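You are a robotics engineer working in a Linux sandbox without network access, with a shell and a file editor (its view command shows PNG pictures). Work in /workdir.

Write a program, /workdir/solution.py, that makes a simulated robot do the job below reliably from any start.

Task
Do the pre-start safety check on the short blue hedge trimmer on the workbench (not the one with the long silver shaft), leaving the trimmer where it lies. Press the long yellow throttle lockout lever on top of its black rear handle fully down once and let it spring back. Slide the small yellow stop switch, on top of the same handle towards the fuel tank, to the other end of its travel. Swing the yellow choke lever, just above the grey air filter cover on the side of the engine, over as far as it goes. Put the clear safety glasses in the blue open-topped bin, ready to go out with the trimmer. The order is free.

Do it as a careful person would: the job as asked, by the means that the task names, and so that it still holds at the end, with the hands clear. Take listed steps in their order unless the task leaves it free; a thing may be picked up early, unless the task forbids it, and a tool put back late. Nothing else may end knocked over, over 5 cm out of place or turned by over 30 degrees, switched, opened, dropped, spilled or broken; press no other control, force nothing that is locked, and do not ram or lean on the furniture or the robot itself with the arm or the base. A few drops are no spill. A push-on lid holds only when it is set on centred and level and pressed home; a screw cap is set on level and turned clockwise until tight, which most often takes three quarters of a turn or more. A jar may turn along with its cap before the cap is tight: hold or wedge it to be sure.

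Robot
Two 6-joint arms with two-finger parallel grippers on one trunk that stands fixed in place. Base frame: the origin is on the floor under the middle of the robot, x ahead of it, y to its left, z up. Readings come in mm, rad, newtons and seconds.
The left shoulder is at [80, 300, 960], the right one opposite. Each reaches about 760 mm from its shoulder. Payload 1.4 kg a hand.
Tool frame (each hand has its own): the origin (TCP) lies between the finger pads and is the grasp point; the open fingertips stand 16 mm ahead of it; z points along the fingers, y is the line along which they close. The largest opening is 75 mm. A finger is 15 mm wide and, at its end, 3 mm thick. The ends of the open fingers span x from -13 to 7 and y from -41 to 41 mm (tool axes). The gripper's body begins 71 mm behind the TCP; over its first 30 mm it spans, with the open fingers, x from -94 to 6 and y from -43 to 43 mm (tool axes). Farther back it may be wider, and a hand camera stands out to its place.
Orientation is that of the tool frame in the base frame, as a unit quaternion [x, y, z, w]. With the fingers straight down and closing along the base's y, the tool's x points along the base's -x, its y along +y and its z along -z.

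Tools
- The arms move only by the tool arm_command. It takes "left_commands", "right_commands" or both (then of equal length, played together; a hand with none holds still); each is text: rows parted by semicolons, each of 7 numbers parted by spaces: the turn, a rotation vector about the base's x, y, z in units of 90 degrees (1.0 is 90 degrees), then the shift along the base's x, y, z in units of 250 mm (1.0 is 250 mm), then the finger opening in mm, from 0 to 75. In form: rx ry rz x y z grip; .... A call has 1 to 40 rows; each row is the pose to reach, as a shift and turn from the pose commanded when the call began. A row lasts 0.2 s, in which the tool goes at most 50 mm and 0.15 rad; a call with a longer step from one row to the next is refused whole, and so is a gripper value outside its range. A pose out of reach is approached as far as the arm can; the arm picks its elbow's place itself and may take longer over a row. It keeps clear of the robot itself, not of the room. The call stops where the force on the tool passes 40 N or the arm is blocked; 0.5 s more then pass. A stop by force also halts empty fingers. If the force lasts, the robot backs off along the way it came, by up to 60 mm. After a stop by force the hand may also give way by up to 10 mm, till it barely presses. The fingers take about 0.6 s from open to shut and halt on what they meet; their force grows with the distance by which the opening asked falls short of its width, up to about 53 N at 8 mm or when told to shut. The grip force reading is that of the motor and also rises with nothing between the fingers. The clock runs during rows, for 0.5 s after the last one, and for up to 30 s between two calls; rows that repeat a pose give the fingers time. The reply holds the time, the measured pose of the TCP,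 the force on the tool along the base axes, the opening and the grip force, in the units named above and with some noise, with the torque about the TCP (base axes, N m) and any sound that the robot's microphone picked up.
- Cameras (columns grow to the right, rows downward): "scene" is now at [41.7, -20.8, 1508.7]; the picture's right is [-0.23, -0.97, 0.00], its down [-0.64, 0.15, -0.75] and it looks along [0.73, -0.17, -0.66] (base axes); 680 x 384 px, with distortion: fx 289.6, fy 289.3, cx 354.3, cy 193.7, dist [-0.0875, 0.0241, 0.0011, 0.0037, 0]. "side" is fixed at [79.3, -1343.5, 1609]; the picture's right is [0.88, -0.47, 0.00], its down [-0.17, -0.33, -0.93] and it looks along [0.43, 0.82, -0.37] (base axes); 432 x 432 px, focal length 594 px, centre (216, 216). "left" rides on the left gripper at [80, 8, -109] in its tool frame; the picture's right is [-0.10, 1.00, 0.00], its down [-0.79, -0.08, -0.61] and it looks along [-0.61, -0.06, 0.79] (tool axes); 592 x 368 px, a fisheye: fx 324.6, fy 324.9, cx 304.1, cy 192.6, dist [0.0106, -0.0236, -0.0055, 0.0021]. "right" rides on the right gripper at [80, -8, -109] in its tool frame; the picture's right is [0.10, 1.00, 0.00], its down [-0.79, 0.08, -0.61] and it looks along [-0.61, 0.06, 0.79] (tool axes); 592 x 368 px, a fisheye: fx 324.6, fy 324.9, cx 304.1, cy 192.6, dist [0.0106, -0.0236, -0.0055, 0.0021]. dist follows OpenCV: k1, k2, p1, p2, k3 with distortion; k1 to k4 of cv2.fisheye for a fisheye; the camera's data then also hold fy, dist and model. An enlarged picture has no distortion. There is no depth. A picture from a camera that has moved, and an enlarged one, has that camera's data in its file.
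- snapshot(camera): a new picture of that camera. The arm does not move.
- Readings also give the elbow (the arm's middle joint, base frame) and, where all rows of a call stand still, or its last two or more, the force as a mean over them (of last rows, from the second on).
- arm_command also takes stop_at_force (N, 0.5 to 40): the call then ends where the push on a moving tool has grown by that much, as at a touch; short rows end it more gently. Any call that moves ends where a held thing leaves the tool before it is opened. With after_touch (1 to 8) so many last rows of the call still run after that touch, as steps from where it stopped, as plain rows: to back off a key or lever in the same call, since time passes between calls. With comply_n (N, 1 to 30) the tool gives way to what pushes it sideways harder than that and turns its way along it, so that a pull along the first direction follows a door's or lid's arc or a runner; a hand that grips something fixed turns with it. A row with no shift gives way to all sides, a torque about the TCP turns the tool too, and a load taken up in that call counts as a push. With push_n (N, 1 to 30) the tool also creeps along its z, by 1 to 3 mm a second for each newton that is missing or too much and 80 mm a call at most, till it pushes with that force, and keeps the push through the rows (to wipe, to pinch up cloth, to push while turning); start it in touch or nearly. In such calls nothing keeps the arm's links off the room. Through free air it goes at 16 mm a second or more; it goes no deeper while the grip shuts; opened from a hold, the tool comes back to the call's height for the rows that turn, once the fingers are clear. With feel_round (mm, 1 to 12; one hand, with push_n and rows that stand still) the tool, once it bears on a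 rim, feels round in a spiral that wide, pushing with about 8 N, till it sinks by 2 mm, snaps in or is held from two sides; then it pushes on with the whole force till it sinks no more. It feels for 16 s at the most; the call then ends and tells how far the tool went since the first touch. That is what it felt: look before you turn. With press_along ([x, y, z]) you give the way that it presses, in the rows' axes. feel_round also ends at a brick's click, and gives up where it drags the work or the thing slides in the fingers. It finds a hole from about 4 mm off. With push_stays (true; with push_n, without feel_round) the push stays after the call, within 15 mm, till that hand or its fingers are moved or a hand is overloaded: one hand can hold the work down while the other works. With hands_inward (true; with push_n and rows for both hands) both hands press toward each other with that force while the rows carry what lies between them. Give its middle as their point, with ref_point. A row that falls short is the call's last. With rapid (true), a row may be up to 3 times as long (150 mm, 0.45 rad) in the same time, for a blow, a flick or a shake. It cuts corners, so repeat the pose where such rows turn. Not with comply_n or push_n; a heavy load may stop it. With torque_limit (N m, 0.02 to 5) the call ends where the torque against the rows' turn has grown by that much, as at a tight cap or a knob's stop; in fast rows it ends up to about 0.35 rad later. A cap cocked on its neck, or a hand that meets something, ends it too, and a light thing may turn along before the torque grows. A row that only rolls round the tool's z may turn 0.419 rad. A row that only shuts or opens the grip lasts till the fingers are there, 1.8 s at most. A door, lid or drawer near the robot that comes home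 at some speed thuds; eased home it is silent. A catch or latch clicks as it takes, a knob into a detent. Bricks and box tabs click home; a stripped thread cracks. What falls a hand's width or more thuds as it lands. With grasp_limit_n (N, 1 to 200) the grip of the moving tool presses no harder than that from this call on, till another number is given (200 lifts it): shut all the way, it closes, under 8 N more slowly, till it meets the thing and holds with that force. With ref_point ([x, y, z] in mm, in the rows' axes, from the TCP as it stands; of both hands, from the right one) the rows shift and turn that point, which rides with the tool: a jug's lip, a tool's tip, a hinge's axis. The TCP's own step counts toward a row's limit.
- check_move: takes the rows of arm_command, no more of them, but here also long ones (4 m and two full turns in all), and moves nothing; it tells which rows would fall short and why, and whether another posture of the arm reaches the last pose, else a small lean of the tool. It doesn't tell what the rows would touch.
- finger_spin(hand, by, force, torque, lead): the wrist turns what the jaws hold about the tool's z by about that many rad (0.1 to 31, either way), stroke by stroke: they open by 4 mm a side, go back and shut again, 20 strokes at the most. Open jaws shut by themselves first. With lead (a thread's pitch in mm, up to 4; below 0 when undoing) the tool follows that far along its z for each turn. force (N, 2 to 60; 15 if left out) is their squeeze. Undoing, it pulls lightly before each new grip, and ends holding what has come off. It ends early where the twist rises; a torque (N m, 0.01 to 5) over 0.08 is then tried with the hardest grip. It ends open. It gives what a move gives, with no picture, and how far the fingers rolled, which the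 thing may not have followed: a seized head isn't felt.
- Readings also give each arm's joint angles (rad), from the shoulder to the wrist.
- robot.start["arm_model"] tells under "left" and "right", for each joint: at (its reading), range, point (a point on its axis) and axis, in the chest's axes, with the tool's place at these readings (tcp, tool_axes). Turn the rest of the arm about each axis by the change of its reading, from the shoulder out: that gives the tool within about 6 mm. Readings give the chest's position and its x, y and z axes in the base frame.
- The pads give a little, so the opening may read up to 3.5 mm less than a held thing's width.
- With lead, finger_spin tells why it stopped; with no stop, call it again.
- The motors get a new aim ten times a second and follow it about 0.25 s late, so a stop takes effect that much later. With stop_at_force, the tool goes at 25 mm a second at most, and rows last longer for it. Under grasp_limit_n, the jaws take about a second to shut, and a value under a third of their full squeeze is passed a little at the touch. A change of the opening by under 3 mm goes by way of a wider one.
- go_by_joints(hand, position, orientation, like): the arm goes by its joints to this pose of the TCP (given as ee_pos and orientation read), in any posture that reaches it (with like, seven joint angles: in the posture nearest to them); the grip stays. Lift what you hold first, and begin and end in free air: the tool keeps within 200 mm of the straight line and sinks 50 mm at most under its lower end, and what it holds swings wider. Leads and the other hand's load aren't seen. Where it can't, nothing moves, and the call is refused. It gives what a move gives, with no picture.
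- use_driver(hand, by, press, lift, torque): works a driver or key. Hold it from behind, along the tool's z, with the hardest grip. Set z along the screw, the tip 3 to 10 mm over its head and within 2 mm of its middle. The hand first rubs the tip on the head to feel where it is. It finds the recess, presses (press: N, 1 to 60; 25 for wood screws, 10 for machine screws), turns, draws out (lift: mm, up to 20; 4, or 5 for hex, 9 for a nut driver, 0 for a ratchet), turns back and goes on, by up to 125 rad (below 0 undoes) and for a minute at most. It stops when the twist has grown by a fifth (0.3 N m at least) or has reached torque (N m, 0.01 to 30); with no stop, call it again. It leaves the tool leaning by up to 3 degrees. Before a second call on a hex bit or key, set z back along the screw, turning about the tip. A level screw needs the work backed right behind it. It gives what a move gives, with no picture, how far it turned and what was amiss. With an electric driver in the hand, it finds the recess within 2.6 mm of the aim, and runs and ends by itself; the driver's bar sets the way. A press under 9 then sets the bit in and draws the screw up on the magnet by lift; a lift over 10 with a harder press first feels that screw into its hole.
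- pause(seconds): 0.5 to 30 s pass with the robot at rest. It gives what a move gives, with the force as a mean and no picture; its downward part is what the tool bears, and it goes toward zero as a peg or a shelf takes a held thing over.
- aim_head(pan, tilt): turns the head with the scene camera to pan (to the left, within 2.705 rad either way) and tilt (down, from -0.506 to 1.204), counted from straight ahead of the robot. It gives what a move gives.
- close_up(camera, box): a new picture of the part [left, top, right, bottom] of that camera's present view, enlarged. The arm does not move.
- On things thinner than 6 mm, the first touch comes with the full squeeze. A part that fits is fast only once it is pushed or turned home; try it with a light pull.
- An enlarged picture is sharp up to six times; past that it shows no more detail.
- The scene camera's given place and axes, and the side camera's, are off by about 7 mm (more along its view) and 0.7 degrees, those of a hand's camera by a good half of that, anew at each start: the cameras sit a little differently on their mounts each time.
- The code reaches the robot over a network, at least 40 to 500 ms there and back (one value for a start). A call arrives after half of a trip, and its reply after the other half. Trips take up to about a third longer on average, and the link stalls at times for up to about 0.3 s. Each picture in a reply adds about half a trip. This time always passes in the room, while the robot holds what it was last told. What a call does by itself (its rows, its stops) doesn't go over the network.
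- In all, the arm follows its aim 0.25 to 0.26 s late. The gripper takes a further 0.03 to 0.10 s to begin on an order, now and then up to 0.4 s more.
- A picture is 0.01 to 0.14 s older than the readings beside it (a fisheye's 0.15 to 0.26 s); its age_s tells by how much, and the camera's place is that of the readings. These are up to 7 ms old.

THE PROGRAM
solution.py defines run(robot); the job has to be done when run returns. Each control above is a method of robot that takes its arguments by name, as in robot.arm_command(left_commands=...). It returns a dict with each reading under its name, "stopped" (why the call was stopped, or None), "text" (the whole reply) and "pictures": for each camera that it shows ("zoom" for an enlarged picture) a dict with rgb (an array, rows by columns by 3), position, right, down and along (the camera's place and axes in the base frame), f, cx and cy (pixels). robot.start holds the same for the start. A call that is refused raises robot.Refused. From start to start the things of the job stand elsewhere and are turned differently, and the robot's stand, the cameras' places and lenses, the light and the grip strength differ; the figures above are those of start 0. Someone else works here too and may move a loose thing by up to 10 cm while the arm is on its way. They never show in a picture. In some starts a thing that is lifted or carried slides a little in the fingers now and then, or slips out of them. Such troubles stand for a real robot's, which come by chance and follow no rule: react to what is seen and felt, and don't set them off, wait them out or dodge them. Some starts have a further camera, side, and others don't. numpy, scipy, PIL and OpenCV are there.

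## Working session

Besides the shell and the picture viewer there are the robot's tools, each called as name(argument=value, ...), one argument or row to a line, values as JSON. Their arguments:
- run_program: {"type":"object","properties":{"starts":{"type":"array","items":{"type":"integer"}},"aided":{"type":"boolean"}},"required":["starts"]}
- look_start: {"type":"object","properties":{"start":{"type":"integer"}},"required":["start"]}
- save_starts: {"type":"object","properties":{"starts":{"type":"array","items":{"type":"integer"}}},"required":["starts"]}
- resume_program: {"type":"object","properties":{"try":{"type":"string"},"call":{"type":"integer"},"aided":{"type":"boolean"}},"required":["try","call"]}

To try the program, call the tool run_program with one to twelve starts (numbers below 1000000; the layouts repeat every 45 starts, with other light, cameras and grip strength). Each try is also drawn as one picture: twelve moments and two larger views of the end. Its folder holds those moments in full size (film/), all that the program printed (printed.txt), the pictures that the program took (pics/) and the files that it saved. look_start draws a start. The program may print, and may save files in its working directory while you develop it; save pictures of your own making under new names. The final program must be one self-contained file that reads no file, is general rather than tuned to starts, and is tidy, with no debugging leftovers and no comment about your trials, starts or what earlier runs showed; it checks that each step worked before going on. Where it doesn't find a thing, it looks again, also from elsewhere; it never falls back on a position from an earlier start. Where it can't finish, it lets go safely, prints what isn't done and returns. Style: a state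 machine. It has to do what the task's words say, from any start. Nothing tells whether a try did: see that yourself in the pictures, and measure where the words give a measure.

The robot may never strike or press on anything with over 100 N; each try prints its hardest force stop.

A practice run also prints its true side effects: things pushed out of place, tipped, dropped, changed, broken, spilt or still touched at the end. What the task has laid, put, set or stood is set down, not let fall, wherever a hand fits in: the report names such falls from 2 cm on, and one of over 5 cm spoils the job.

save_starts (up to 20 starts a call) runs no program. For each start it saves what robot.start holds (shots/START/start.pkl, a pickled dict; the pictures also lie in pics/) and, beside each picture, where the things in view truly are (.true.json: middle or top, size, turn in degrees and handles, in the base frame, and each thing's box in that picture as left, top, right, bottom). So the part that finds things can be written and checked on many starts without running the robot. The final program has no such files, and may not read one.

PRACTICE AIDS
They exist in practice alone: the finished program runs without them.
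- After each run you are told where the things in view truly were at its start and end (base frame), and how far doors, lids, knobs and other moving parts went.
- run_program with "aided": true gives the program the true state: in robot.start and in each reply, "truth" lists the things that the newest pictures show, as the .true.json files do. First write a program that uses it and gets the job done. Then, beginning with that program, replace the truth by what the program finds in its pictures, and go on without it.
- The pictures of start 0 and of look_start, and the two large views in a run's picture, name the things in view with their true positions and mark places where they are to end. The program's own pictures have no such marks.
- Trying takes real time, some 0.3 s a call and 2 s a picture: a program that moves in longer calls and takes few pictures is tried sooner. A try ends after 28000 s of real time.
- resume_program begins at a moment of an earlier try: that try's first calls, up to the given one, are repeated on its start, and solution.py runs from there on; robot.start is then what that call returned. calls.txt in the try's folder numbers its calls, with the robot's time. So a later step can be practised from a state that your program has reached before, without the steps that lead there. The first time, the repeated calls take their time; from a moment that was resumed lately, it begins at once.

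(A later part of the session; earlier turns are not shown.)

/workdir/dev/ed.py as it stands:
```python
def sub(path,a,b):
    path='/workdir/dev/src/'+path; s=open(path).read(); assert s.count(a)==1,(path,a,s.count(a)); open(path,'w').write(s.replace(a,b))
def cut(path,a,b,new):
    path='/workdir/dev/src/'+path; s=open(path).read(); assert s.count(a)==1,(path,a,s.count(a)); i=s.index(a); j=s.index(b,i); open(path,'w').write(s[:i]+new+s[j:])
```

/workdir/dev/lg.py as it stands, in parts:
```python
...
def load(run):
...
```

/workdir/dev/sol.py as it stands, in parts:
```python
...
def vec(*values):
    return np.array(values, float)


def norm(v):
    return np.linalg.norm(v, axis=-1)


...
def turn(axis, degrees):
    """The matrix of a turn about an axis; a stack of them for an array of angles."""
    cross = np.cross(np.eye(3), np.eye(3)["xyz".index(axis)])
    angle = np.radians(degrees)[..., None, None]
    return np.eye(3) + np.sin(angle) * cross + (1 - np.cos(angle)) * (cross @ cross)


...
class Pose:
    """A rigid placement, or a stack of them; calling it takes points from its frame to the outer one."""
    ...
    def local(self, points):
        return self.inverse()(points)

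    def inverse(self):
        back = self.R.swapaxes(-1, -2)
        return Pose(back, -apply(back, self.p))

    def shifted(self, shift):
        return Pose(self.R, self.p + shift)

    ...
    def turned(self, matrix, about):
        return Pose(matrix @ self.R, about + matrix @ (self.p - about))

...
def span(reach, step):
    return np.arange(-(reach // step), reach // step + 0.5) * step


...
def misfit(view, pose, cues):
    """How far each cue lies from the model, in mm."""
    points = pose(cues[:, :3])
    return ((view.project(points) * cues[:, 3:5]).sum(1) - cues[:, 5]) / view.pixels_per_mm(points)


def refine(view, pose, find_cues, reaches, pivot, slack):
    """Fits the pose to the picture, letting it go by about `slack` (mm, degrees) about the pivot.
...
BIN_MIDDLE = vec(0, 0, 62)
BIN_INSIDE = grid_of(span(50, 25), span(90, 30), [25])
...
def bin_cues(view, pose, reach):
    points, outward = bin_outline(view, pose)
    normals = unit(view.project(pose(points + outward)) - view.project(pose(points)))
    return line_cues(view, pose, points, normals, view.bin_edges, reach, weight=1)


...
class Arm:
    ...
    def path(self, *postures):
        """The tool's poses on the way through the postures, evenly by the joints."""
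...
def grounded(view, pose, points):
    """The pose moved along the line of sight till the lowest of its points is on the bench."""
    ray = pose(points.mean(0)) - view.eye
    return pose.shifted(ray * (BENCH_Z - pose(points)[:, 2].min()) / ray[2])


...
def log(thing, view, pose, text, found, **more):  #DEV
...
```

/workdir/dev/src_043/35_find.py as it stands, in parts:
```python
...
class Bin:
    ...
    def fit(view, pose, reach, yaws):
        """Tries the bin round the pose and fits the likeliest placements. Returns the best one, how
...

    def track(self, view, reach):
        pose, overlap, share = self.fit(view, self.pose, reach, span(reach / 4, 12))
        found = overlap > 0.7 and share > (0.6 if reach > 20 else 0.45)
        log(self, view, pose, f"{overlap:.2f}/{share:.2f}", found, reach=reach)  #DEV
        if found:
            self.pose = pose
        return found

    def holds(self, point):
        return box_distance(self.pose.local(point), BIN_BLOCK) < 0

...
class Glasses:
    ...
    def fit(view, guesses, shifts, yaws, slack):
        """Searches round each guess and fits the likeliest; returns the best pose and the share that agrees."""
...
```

View /workdir/dev/v.png

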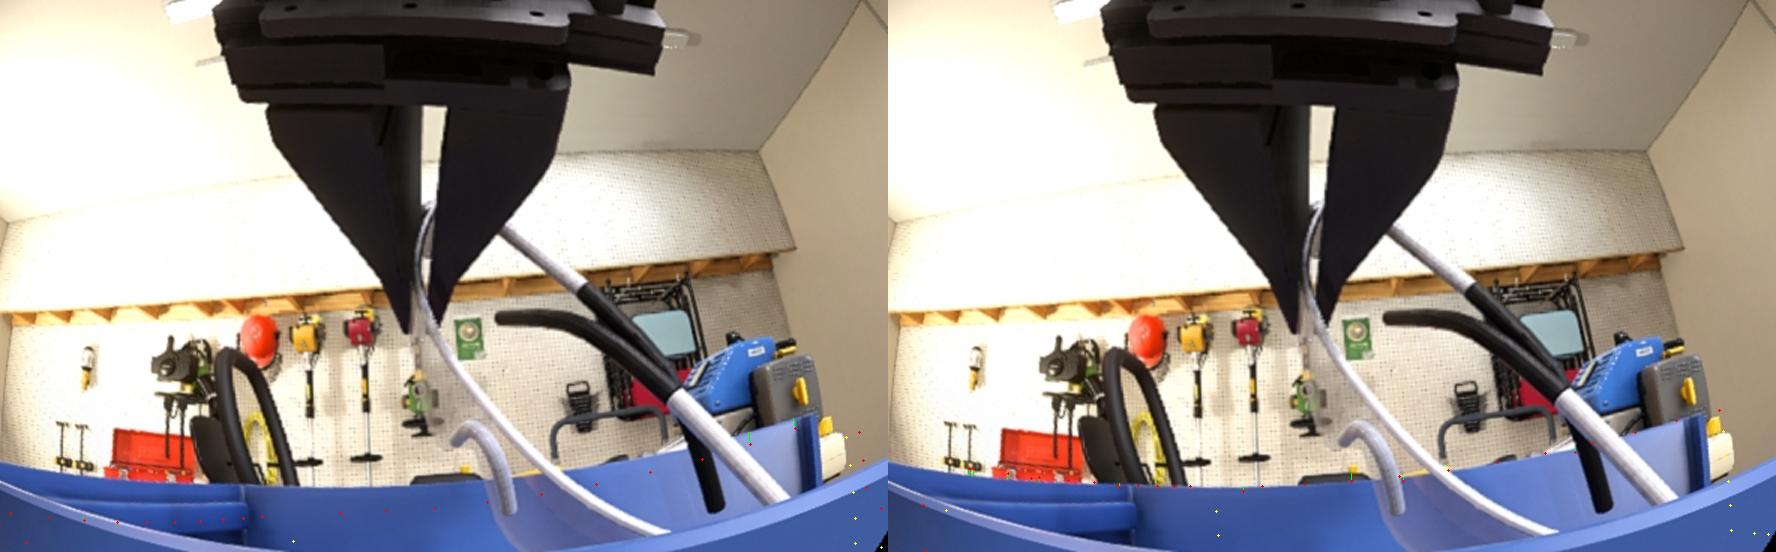

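```bash
cd /workdir/dev; cat > be2.py <<'E'
from lg import *
import glob,os,re
def tp(t): return Pose(turn('z',t['yaw']),[*t['centre'][:2],920.])
def anch(view,before,pose,last,slack):
    cues=bin_cues(view,pose,3); cues=cues[np.abs(misfit(view,pose,cues))<1.5]
    return refine(view,before,lambda *_:cues,(40,15,last),before(BIN_MIDDLE),slack)[0]
V=[(4,(8,1.5)),(8,(8,1.5)),(12,(8,1.5)),(8,(6,2.5))]
E=[];W=[]
for d in sorted(sum([glob.glob(f'/workdir/runs/{r}_*') for r in sys.argv[1:]],[])):
    run=os.path.basename(d)
    try: L=load(run)
    except Exception as e: continue
    G=None; seen=None
    for i,e in enumerate(L):
        if e['name']=='bin' and not e['v'].fisheye and not e.get('reach'):
            if seen is not None and G is not None and i and L[i-1]['name']!='trimmer':
                f=lambda P:norm(grounded(e['v'],P,np.zeros((1,3)))(BIN_INSIDE)-seen(BIN_INSIDE)).max()
                W.append([f(e['P'])]+[f(anch(e['v'],seen,e['P'],*v)) for v in V])
                if max(W[-1])>12: print('watch',run,i,np.round(W[-1]))
            elif e['found']: seen=grounded(e['v'],e['P'],np.zeros((1,3))); G=None
        if not e.get('tool'): continue
        tool=e['T']; P=e['P']
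        if e['name']=='glasses' and e['gap']<14 and e['found']: G=tool.inverse()@P
        if e['name']=='bin' and e['gap']<14 and G is not None and e['found'] and e['reach']<=20:
            pr=Pose(*e['prior']); g=(tool@G)(vec(0,5.5,21)); X=[pr,P]+[anch(e['v'],pr,P,*v) for v in V]
            T={t['name']:t for t in e['truth'] or []}
            if 'safety glasses' not in T or 'parts bin' not in T:
                j=[norm(x.local(g)-pr.local(g)) for x in X[1:]]
                if max(j)>15: print('jump',run,i,np.round(j))
                continue
            B=tp(T['parts bin']); true=B.local(np.array(T['safety glasses']['centre'],float))
            E.append([norm(x.local(g)-true) for x in X])
E=np.array(E); print(len(E),'rms',np.sqrt((E**2).mean(0)).round(1),'max',E.max(0).round(),'p90',np.percentile(E,90,axis=0).round(1)); W=np.array(W); print(len(W),np.percentile(W,[50,90,99],axis=0).round(1))
E
python3 be2.py 037 038 044 047 041 042 043 2>&1 | cut -c1-200
```

```text
watch 037_start32 20 [12.  5.  5.  4.  7.]
watch 037_start34 11 [14.  4.  3.  2.  3.]
watch 037_start37 18 [13.  0.  0.  0.  0.]
watch 038_start171 33 [16. 15. 13. 13. 15.]
watch 038_start171 36 [16. 15. 13. 12. 14.]
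watch 038_start171 39 [17. 15. 13. 12. 14.]
watch 038_start171 42 [16. 13. 11. 11. 11.]
watch 038_start85 12 [66.  9.  9.  9.  9.]
watch 038_start85 17 [67.  9.  9.  9.  9.]
watch 038_start85 20 [67.  9.  9.  9.  9.]
watch 038_start85 23 [66. 10. 10.  9. 10.]
watch 038_start85 26 [67.  9.  9.  9.  9.]
jump 041_start226 12 [21. 21. 21. 20. 20.]
jump 041_start226 15 [21. 21. 20. 18. 19.]
jump 041_start228 13 [30. 29. 26. 24. 24.]
jump 041_start236 12 [25. 22. 20. 20. 16.]
jump 042_start227 12 [16. 16. 15. 15. 16.]
jump 042_start237 16 [41.  5.  5.  5.  3.]
jump 042_start238 13 [34. 28. 23. 19. 17.]
jump 042_start239 12 [27. 25. 21. 19. 24.]
jump 042_start240 13 [25. 23. 22. 20. 21.]
jump 042_start242 12 [19. 19. 18. 17. 18.]
jump 042_start243 20 [20. 13. 12. 12. 11.]
jump 042_start245 15 [16. 14. 12. 11. 11.]
jump 043_start246 12 [19. 19. 16. 14. 15.]
jump 043_start247 18 [21. 19. 16. 15. 15.]
watch 043_start248 19 [17. 15. 15. 14. 15.]
watch 043_start248 22 [17. 16. 15. 14. 15.]
watch 043_start248 24 [16. 15. 15. 14. 15.]
watch 043_start248 26 [16. 15. 15. 14. 15.]
watch 043_start249 21 [26.  7. 12. 12. 25.]
watch 043_start249 24 [26. 14. 18. 16. 25.]
watch 043_start249 28 [27. 14. 16. 14. 25.]
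watch 043_start249 31 [25.  9. 13. 12. 24.]
watch 043_start249 33 [25.  6.  5.  7. 23.]
jump 043_start249 34 [24. 11. 10.  9.  9.]
watch 043_start249 35 [23.  7.  6.  7. 20.]
jump 043_start250 20 [25.  2.  3.  2.  2.]
jump 043_start253 21 [15. 16. 16. 15. 16.]
jump 043_start253 25 [20. 14. 14. 14. 14.]
jump 043_start265 18 [23. 25. 25. 25. 21.]
watch 047_start241 17 [16. 13. 13. 12. 15.]
watch 047_start241 20 [15. 12. 12. 10. 15.]
watch 047_start241 23 [15. 13. 12. 10. 14.]
watch 047_start241 25 [12. 11. 10.  9. 11.]
56 rms [13.9 11.8 11.2 11.4 11.4 11.5] max [32. 26. 26. 26. 26. 25.] p90 [20.5 17.5 17.3 18.7 19.1 18.6]
195 [[ 4.9  3.7  3.2  3.1  3.8]
 [15.5  9.4  9.6  9.3 10.8]
 [66.6 15.4 14.9 14.3 24.8]]
```

```bash
cd /workdir/dev; grep 'replan 245' ../runs/043_start249/notes.txt; python3 - <<'E'
from ed import *
cut('35_find.py','    def track(self, view, reach):','    def holds(','''    def follow(self, view, before, reach):
        """As fit, keeping to the earlier pose in whatever the picture shows too little of."""
        pose, overlap, share = self.fit(view, before, reach, span(reach / 4, 12))
        cues = bin_cues(view, pose, 3)
        cues = cues[np.abs(misfit(view, pose, cues)) < 1.5]
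        slack = (8, 1.5) if before is not self.pose or reach <= 20 else (20, 4)
        return refine(view, before, lambda *_: cues, (120, 40, 15, 6), before(BIN_MIDDLE), slack)[0], overlap, share

    def track(self, view, reach):
        pose, overlap, share = self.follow(view, self.pose, reach)
        found = overlap > 0.7 and share > (0.6 if reach > 20 else 0.45)
        log(self, view, pose, f"{overlap:.2f}/{share:.2f}", found, reach=reach)  #DEV
        if found:
            self.pose = pose
        return found

''')
E
./build.sh; cat > be3.py <<'E'
from lg import *
import glob,os
rng=np.random.default_rng(0); B=Bin(); R=[];H=[]
for d in sorted(glob.glob('/workdir/runs/042_*'))[:8]+sorted(glob.glob('/workdir/runs/043_start24[89]')):
    L=load(os.path.basename(d)); seen=None; G=False;n=0
    for i,e in enumerate(L):
        if e['name']=='glasses' and e['T'] and e['gap']<14: G=True
        if e['name']!='bin': continue
        def off(P,dist): a=rng.uniform(0,360); return P.turned(turn('z',rng.uniform(-1,1)*dist/4),P.p).shifted(turn('z',a)@vec(dist,0,0))
        if not e['v'].fisheye:
            if not G or seen is None: seen=grounded(e['v'],e['P'],np.zeros((1,3)))
            elif n<2:
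                n+=1
                for dist in (30,90):
                    b=off(seen,dist); P,o,s=B.follow(e['v'],b,100); P=grounded(e['v'],P,np.zeros((1,3)))
                    R.append((dist,round(norm(P(BIN_INSIDE)-b(BIN_INSIDE)).max()),round(norm(P(BIN_INSIDE)-seen(BIN_INSIDE)).max()),bool(o>0.7 and s>0.55)))
        elif e['reach']>20 and e['found']:
            o=[]
            for dist in (0,90):
                b=off(Pose(*e['prior']),dist); B.pose=b; P=B.follow(e['v'],b,110)[0]; B.pose=None; P2=B.follow(e['v'],b,110)[0]
                o+=[round(norm(X(BIN_INSIDE)-e['P'](BIN_INSIDE)).max()) for X in (P,P2)]
            H.append(tuple(o))
print(R); print(H)
E
python3 be3.py
```

```text
replan 245 x=-47 dip=80 fwd=32 lean=0 q=None -> fall=42 low=12 tilt=66 roll=13 clear=-2 q=[-17, 64, 27, 11, -13, 10]
[(30, 40, 1, True), (90, 8, 101, True), (30, 39, 2, True), (90, 7, 126, True), (30, 37, 9, True), (90, 26, 98, True), (30, 27, 7, True), (90, 5, 127, True), (30, 37, 4, True), (90, 73, 29, True), (30, 32, 2, True), (90, 10, 97, True), (30, 37, 8, True), (90, 20, 103, True), (30, 41, 11, False), (90, 0, 114, False), (30, 39, 2, True), (90, 11, 113, True), (30, 41, 1, True), (90, 85, 15, True), (30, 30, 9, True), (90, 18, 117, True), (30, 36, 5, True), (90, 20, 127, True), (30, 38, 4, True), (90, 8, 121, True), (30, 32, 4, True), (90, 53, 101, True), (30, 36, 3, True), (90, 66, 76, True), (30, 31, 5, True), (90, 37, 85, True), (30, 34, 1, True), (90, 29, 98, True), (30, 40, 14, True), (90, 6, 100, True), (30, 40, 2, True), (90, 50, 75, True), (30, 27, 9, False), (90, 36, 88, True)]
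[(0, 1, 91, 100), (0, 1, 1, 109), (1, 1, 1, 67), (0, 0, 1, 88), (0, 2, 71, 91), (0, 0, 17, 95), (1, 34, 46, 96), (1, 1, 1, 20), (1, 18, 1, 129), (1, 2, 1, 109), (0, 2, 6, 113), (1, 1, 2, 115), (0, 2, 1, 135), (0, 7, 53, 113), (2, 1, 3, 86), (2, 1, 1, 109), (0, 2, 0, 72), (1, 1, 0, 115), (0, 4, 7, 103), (1, 9, 84, 143), (0, 1, 22, 119)]
```

```bash
cd /workdir/dev; ls; wc -l src/*; cat build.sh; diff -r src_043 src
```

```text
ba.pkl
ba.py
ba0.pkl
bd.py
be.py
be2.py
be3.py
bh.py
bh2.py
bh3.py
bm.py
bn0.py
bn1.py
bn2.py
bn3.py
build.sh
c1.py
c2.py
c3.py
c4.py
c5.py
c6.py
c7.py
carve.py
conf.pkl
dr.py
e1.py
e10.py
e2.py
e3.py
e4.py
e5.py
e6.py
e7.py
e8.py
e9.py
ed.py
full.py
g2.py
gauge.py
gc.py
gl.pkl
gl0.py
gl1.py
gl2.py
gs.py
gt.py
hb.pkl
hb.py
hb2.py
ib.pkl
ib.py
ib2.py
ib3.py
lay.py
lay2.py
lg.py
lh.py
lib0.py
lib1.py
lib2.py
lv.py
m0.png
m1.png
m2.png
m3.png
mont.py
nt.sh
old_40_job.py
ov.py
pl0.py
pl1.py
pl2.py
pl3.py
pl4.py
pl5.py
plA.txt
plB.txt
plB1.txt
plB2.txt
plc.py
pld.py
ps.py
reach.py
reach2.py
reach3.py
reg.py
screws.pkl
screws.py
sfm.py
sfm2.py
sfm3.py
sfm4.py
sfm_m.pkl
sfm_x.pkl
shapes.pkl
shp.py
sm.py
sol.py
src
src_024
src_027
src_031
src_032pre
src_036
src_040
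src_043
t.py
t1.py
t2.py
t3.py
t4.py
t5.py
t6.py
t7.py
t8.py
t9.py
tab.py
tp.py
truth.py
v.png
v2.png
vp.py
vw.py
wd.py
xc.py
xd.py
xf.py
xf1.py
xg.py
xh.py
xr.py
xv.py
xv1.py
  261 src/10_geom.py
  134 src/15_fit.py
   95 src/20_trimmer.py
  136 src/25_things.py
  274 src/30_arm.py
  212 src/35_find.py
  203 src/38_plan.py
   38 src/39_controls.py
  456 src/50_job.py
   23 src/90_dev.py
 1832 total
#!/bin/bash
# usage: build.sh [experiment.py]  (keeps #DEV lines)   |   build.sh final
cd /workdir/dev
if [ "$1" = final ]; then cat src/*.py | grep -v '#DEV' > ../solution.py
else cat src/*.py $1 > ../solution.py; fi
cat src/*.py > sol.py
python3 -m py_compile ../solution.py
diff -r src_043/35_find.py src/35_find.py
105a106,113
>     def follow(self, view, before, reach):
>         """As fit, keeping to the earlier pose in whatever the picture shows too little of."""
>         pose, overlap, share = self.fit(view, before, reach, span(reach / 4, 12))
>         cues = bin_cues(view, pose, 3)
>         cues = cues[np.abs(misfit(view, pose, cues)) < 1.5]
>         slack = (8, 1.5) if before is not self.pose or reach <= 20 else (20, 4)
>         return refine(view, before, lambda *_: cues, (120, 40, 15, 6), before(BIN_MIDDLE), slack)[0], overlap, share
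> 
107c115
<         pose, overlap, share = self.fit(view, self.pose, reach, span(reach / 4, 12))
---
>         pose, overlap, share = self.follow(view, self.pose, reach)
diff -r src_043/38_plan.py src/38_plan.py
141,142c141,142
<         """Rates hands at these poses in the bin: the glasses should touch the floor, keep clear of the
<         walls and lie as flat as can be."""
---
>         """Rates hands at these poses in the bin: the glasses should keep clear of the walls and lie as flat as can be.
>         The more they stand on end, the longer before that pose they must touch the floor, so that they do not fall."""
145c145,147
<         propped = hands(load(GLASSES_MIDDLE))[..., 2] - GLASSES_MIDDLE[2] - BIN_FLOOR
---
>         propped = np.maximum(hands(load(GLASSES_MIDDLE))[..., 2] - GLASSES_MIDDLE[2] - BIN_FLOOR - low, 0)
>         late = low + np.interp(propped, [8, 30], [-2, 12])
>         fall = np.maximum(propped + np.maximum(low, 0) - 10, 0) * ramp(low, -12, 3)
147,148c149,150
<         return (np.maximum(propped, 0) + shortfall(elevation(hands.R @ load.R @ turn("x", self.rest)[2]), 25, 40)
<                 + shortfall(low, 0, 2) + shortfall(-low, -12, -2) + shortfall(inside, 5, 12))
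---
>         return (0.6 * propped + 3 * fall + shortfall(late, -2, 0) + np.maximum(late, 0) + shortfall(inside, 5, 12)
>                 + 0.5 * shortfall(elevation(hands.R @ load.R @ turn("x", self.rest)[2]), 5, 40))
```

```bash
cd /workdir/dev; cat src/35_find.py
```

```text
# ---------------------------------------------------------------- finding and following things
#
# `search` finds a thing anew in a picture and has its camera check it closely; `track` follows it in
# a picture from a hand. Both tell whether they recognised it.

def grounded(view, pose, points):
    """The pose moved along the line of sight till the lowest of its points is on the bench."""
    ray = pose(points.mean(0)) - view.eye
    return pose.shifted(ray * (BENCH_Z - pose(points)[:, 2].min()) / ray[2])


class Trimmer:
    name, boxes = "trimmer", TRIMMER_BOXES

    def __init__(self):
        self.pose = None
        self.states = {"switch": 0.0, "choke": 0.0}

    @staticmethod
    def guess(view):
        places = grid_of(span(1000, 12), span(1000, 12), [BENCH_Z])
        places = places[(norm(places[:, :2]) < 1000) & (places[:, 0] > 200) & view.shows(view.project(places))]
        return search_bench(view, trimmer_marks(view, 2), Pose(np.eye(3), np.zeros(3)), places, span(60, 10), 12)[0]

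    def search(self, view, camera):
        before, self.pose = self.pose, self.guess(view)
        close = camera.zoom(self.pose([0, 0, 100]), 600)
        if not self.track(close, vec(0, 0, 100), 16, unsure=("switch", "choke")):
            self.pose = before
            return False
        self.states.update({name: self.state_of(close, name) for name in ("switch", "choke")})
        self.pose = grounded(close, self.pose, np.zeros((1, 3)))
        return True

    def track(self, view, target, reach=0, unsure=()):
        cues = trimmer_cues({name: state for name, state in self.states.items() if name not in unsure})
        pivot = self.pose(target)
        fits = [refine(view, self.pose, cues, reaches, pivot, slack)
                for reaches, slack in (((3, 2, 2), (2, 0.7)), ((7, 4, 2, 2), (4, 1.5)))]
        if reach:
            marks = trimmer_marks(view, 3 * view.pixels_per_mm(pivot))
            for depth in span(reach, 15):
                shifts = grid_of(span(reach, 4), span(reach, 4), [depth]) @ view.axes
                guess = best_match(view, marks, self.pose, shifts)[0]
                fits.append(refine(view, guess, cues, (8, 5, 3, 2), pivot, (15, 4 if reach > 20 else 1.5)))
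        pose, agreeing = max(fits, key=lambda fit: fit[1][:, 6].sum())
        found = agreeing[:, 6].sum() > max(20, 0.55 * cues(view, pose, 4)[:, 6].sum())
        log(self, view, pose, f"{agreeing[:, 6].sum():.0f}/{cues(view, pose, 4)[:, 6].sum():.0f}", found, target=target, reach=reach, unsure=unsure)  #DEV
        if found:
            self.pose = pose
        return found

    def state_of(self, view, name):
        """The share of its travel at which the control covers the yellow in the picture best."""
        covered = functools.partial(self.covered, view, yellowness(view.rgb) - 0.2, name)
        note(f"   {name} {max(np.linspace(0, 1.2, 49), key=covered):.2f}", " ".join(f"{covered(s):.0f}" for s in np.linspace(0, 1.2, 7)))  #DEV
        return max(np.linspace(0, 1, 41), key=covered)

    def lever_is_up(self, view):
        note("  lever area", round(self.covered(view, yellowness(view.rgb), "lever", 0)))  #DEV
        return self.covered(view, yellowness(view.rgb), "lever", 0) > 65

    def covered(self, view, image, name, state):
        """The sum of the image over the part's silhouette, in square mm."""
        corners = self.pose(part_corners(name, state))
        mask = view.silhouette(corners, PARTS[name][1]) * (1 - view.blind)
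        return (mask * image).sum() / view.pixels_per_mm(corners[0]) ** 2


class Bin:
    name, boxes = "bin", BIN_BOXES

    def __init__(self):
        self.pose = None

    @staticmethod
    def fit(view, pose, reach, yaws):
        """Tries the bin round the pose and fits the likeliest placements. Returns the best one, how
        well it covers the blue and the share of its outline that is seen."""
        rate = bin_overlap(view, pose(BIN_MIDDLE), 190 + reach)
        guesses = [pose.turned(turn("z", yaw), pose.p).shifted(shift) for yaw in yaws
                   for shift in grid_of(span(reach, 20), span(reach, 20), [0])]
        fits = []
        for guess in [pose, *sorted(guesses, key=rate)[-5:]]:
            for reaches, slack in (((25, 14, 7), (15, 3)), ((10, 5, 3), (8, 1.5))):
                guess, agreeing = refine(view, guess, bin_cues, reaches, guess(BIN_MIDDLE), slack)
            fits.append((guess, rate(guess), share_seen(view, guess, bin_outline(view, guess)[0], agreeing)))
        return max(fits, key=lambda fit: fit[1] + 0.2 * fit[2] - 0.1 * np.tanh(norm(fit[0].p - pose.p) / 50))

    def search(self, view, camera):
        """Takes a close look at each large blue patch within reach."""
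        _, _, stats, middles = cv2.connectedComponentsWithStats((blueness(view.rgb) > 0.5).astype(np.uint8))
        for area, middle in sorted(zip(stats[1:, cv2.CC_STAT_AREA], middles[1:]), key=lambda patch: -patch[0]):
            place = view.on_level(middle, BENCH_Z + BIN_MIDDLE[2])[0]
            if area > 9000 * view.pixels_per_mm(place) ** 2 and norm(place[:2]) < 1200:
                close = camera.zoom(place, 560)
                pose, overlap, share = self.fit(close, Pose(np.eye(3), place - BIN_MIDDLE), 60, range(0, 360, 12))
                log(self, close, pose, f"{overlap:.2f}/{share:.2f}", overlap > 0.7 and share > 0.55)  #DEV
                if overlap > 0.7 and share > 0.55:
                    self.pose = grounded(close, pose, np.zeros((1, 3)))
                    return True
        return False

    def follow(self, view, before, reach):
        """As fit, keeping to the earlier pose in whatever the picture shows too little of."""
        pose, overlap, share = self.fit(view, before, reach, span(reach / 4, 12))
        cues = bin_cues(view, pose, 3)
        cues = cues[np.abs(misfit(view, pose, cues)) < 1.5]
        slack = (8, 1.5) if before is not self.pose or reach <= 20 else (20, 4)
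        return refine(view, before, lambda *_: cues, (120, 40, 15, 6), before(BIN_MIDDLE), slack)[0], overlap, share

    def track(self, view, reach):
        pose, overlap, share = self.follow(view, self.pose, reach)
        found = overlap > 0.7 and share > (0.6 if reach > 20 else 0.45)
        log(self, view, pose, f"{overlap:.2f}/{share:.2f}", found, reach=reach)  #DEV
        if found:
            self.pose = pose
        return found

    def holds(self, point):
        return box_distance(self.pose.local(point), BIN_BLOCK) < 0

    def floor_seen(self, eye):
        """How much of the space just over the floor can be seen from there."""
        return 1 - behind_boxes(self.pose.local(eye), BIN_INSIDE, BIN_WALLS).mean()

    def shows_glasses(self, view):
        """Whether thin white lines show against the blue of the floor."""
        pixels, scale = grid_of(*map(np.arange, view.size)), view.pixels_per_mm(self.pose.p)
        eye, rays = self.pose.local(view.eye), view.rays(pixels) @ self.pose.R
        ends = eye + rays * (eye[2] - 30) / np.maximum(-rays[:, 2:], 1e-3)
        inside = (np.abs(ends[:, :2]) < [66, 108]).all(1) & view.shows(pixels)
        inside[inside] = ~behind_boxes(eye, ends[inside], BIN_WALLS + [-3, 3, -3, 3, 0, 3])
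        white = (ridges(view, scale)[0] > 3) & (blueness(view.rgb) < 0.3)
        note("  pale", round(white.T.ravel()[inside].sum() / scale ** 2), round(self.floor_seen(view.eye), 2))  #DEV
        return white.T.ravel()[inside].sum() > 60 * scale ** 2


class Glasses:
    name, boxes = "glasses", vec([-73, 73, -21, 34, 0, 44])

    def __init__(self):
        self.forget()

    def forget(self):
        self.pose, self.likeness = None, 0.52

    @staticmethod
    def fit(view, guesses, shifts, yaws, slack):
        """Searches round each guess and fits the likeliest; returns the best pose and the share that agrees."""
        scale = np.median([view.pixels_per_mm(guess(GLASSES_MIDDLE)) for guess in guesses])
        images = ridges(view, scale)
        soft, sharp, fits = glasses_marks(images, 4 * scale), glasses_marks(images, 1.5 * scale), []
        matches = [best_match(view, soft, guess, shifts, yaws) for guess in guesses]
        for pose, _ in sorted(matches, key=lambda match: -match[1])[:8]:
            nudges = grid_of(span(7, 1.4), span(7, 1.4), [0]) @ view.facing(pose.p)
            pose = best_match(view, sharp, pose, nudges, span(6, 2))[0]
            fits.append(fit_glasses(view, images, pose, pose(GLASSES_MIDDLE), slack))
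        return max(fits, key=lambda fit: fit[1])

    def search(self, view, camera):
        places = grid_of(span(1100, 90), span(1100, 90), [BENCH_Z])
        places = places[(view.pixels_per_mm(places) > 0.6) & view.shows(view.project(places + GLASSES_MIDDLE), -30)]
        for rest in RESTS if len(places) else ():
            pose, share = self.fit(view, [resting(rest, place) for place in places],
                                   grid_of(span(45, 6), span(45, 6), [0]), range(0, 360, 8), (8, 2))
            log(self, view, pose, f"{share:.2f} rest {rest}", share > 0.45)  #DEV
            if share > 0.45 and self.confirm(camera, pose(GLASSES_MIDDLE)):
                return True
        return False

    def confirm(self, camera, place):
        """Takes a close look at the place, for the glasses lying in any way, and keeps the best match so far."""
        view = camera.zoom(place, 300)
        pose, share = self.fit(view, [resting(rest, place).turned(turn("z", yaw), place) for rest in RESTS
                                      for yaw in range(0, 360, 30)],
                               grid_of(span(36, 4), span(36, 4), [0]), span(12, 6), (8, 3))
        log(self, view, pose, f"{share:.2f} up {pose.R[2].round(2)}", share > 0.63)  #DEV
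        if share > self.likeness:
            self.pose, self.likeness = grounded(view, pose, GLASSES), share
        return share > 0.63

    def track(self, view, target, reach=0):
        """Fits them where they are expected, searches within the reach, and tries starts all round if that is poor."""
        images, axes = ridges(view, view.pixels_per_mm(self.pose.p)), view.facing(self.pose(GLASSES_MIDDLE))
        fits = [fit_glasses(view, images, self.pose, self.pose(target), (4, 2))]
        if reach:
            fits.append(self.fit(view, [self.pose.shifted(depth * axes[2]) for depth in span(reach, 10)],
                                 grid_of(span(reach, 3), span(reach, 3), [0]) @ axes, span(8, 4), (10, 4)))
        if max(share for _, share in fits) < 0.75:
            fits += [fit_glasses(view, images, self.pose.shifted(shift), self.pose(target), (4, 1.5))
                     for shift in grid_of(span(14, 7), span(14, 7), [0]) @ axes]
        pose, share = max(fits, key=lambda fit: fit[1])
        log(self, view, pose, f"{share:.2f}", share > 0.55, target=target, reach=reach)  #DEV
        if share > 0.55:
            self.pose = pose
        return share > 0.55

    def track_held(self, view, tool):
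        """Follows the glasses in the fingers; the farther they seem to have slid or swung, the plainer it must be."""
        def trust(fit):
            return fit[1] - np.interp(norm(fit[0](GLASSES) - self.pose(GLASSES)).max(), [8, 25], [0, 0.25])

        swung = [self.pose.turned(rotation(np.radians(angle) * tool.R[:, 1]), tool.p) for angle in span(70, 7)]
        slid = grid_of(span(18, 3), span(3, 3), span(18, 3)) @ tool.R.T
        near = fit_glasses(view, ridges(view, view.pixels_per_mm(self.pose.p)), self.pose, tool.p, (4, 2))
        best = max(near, self.fit(view, swung, slid, (0,), (8, 6)), key=trust)
        log(self, view, best[0], f"held {best[1]:.2f}/{trust(best):.2f}", trust(best) > 0.52)  #DEV
        if trust(best) > 0.52:
            self.pose = best[0]
```

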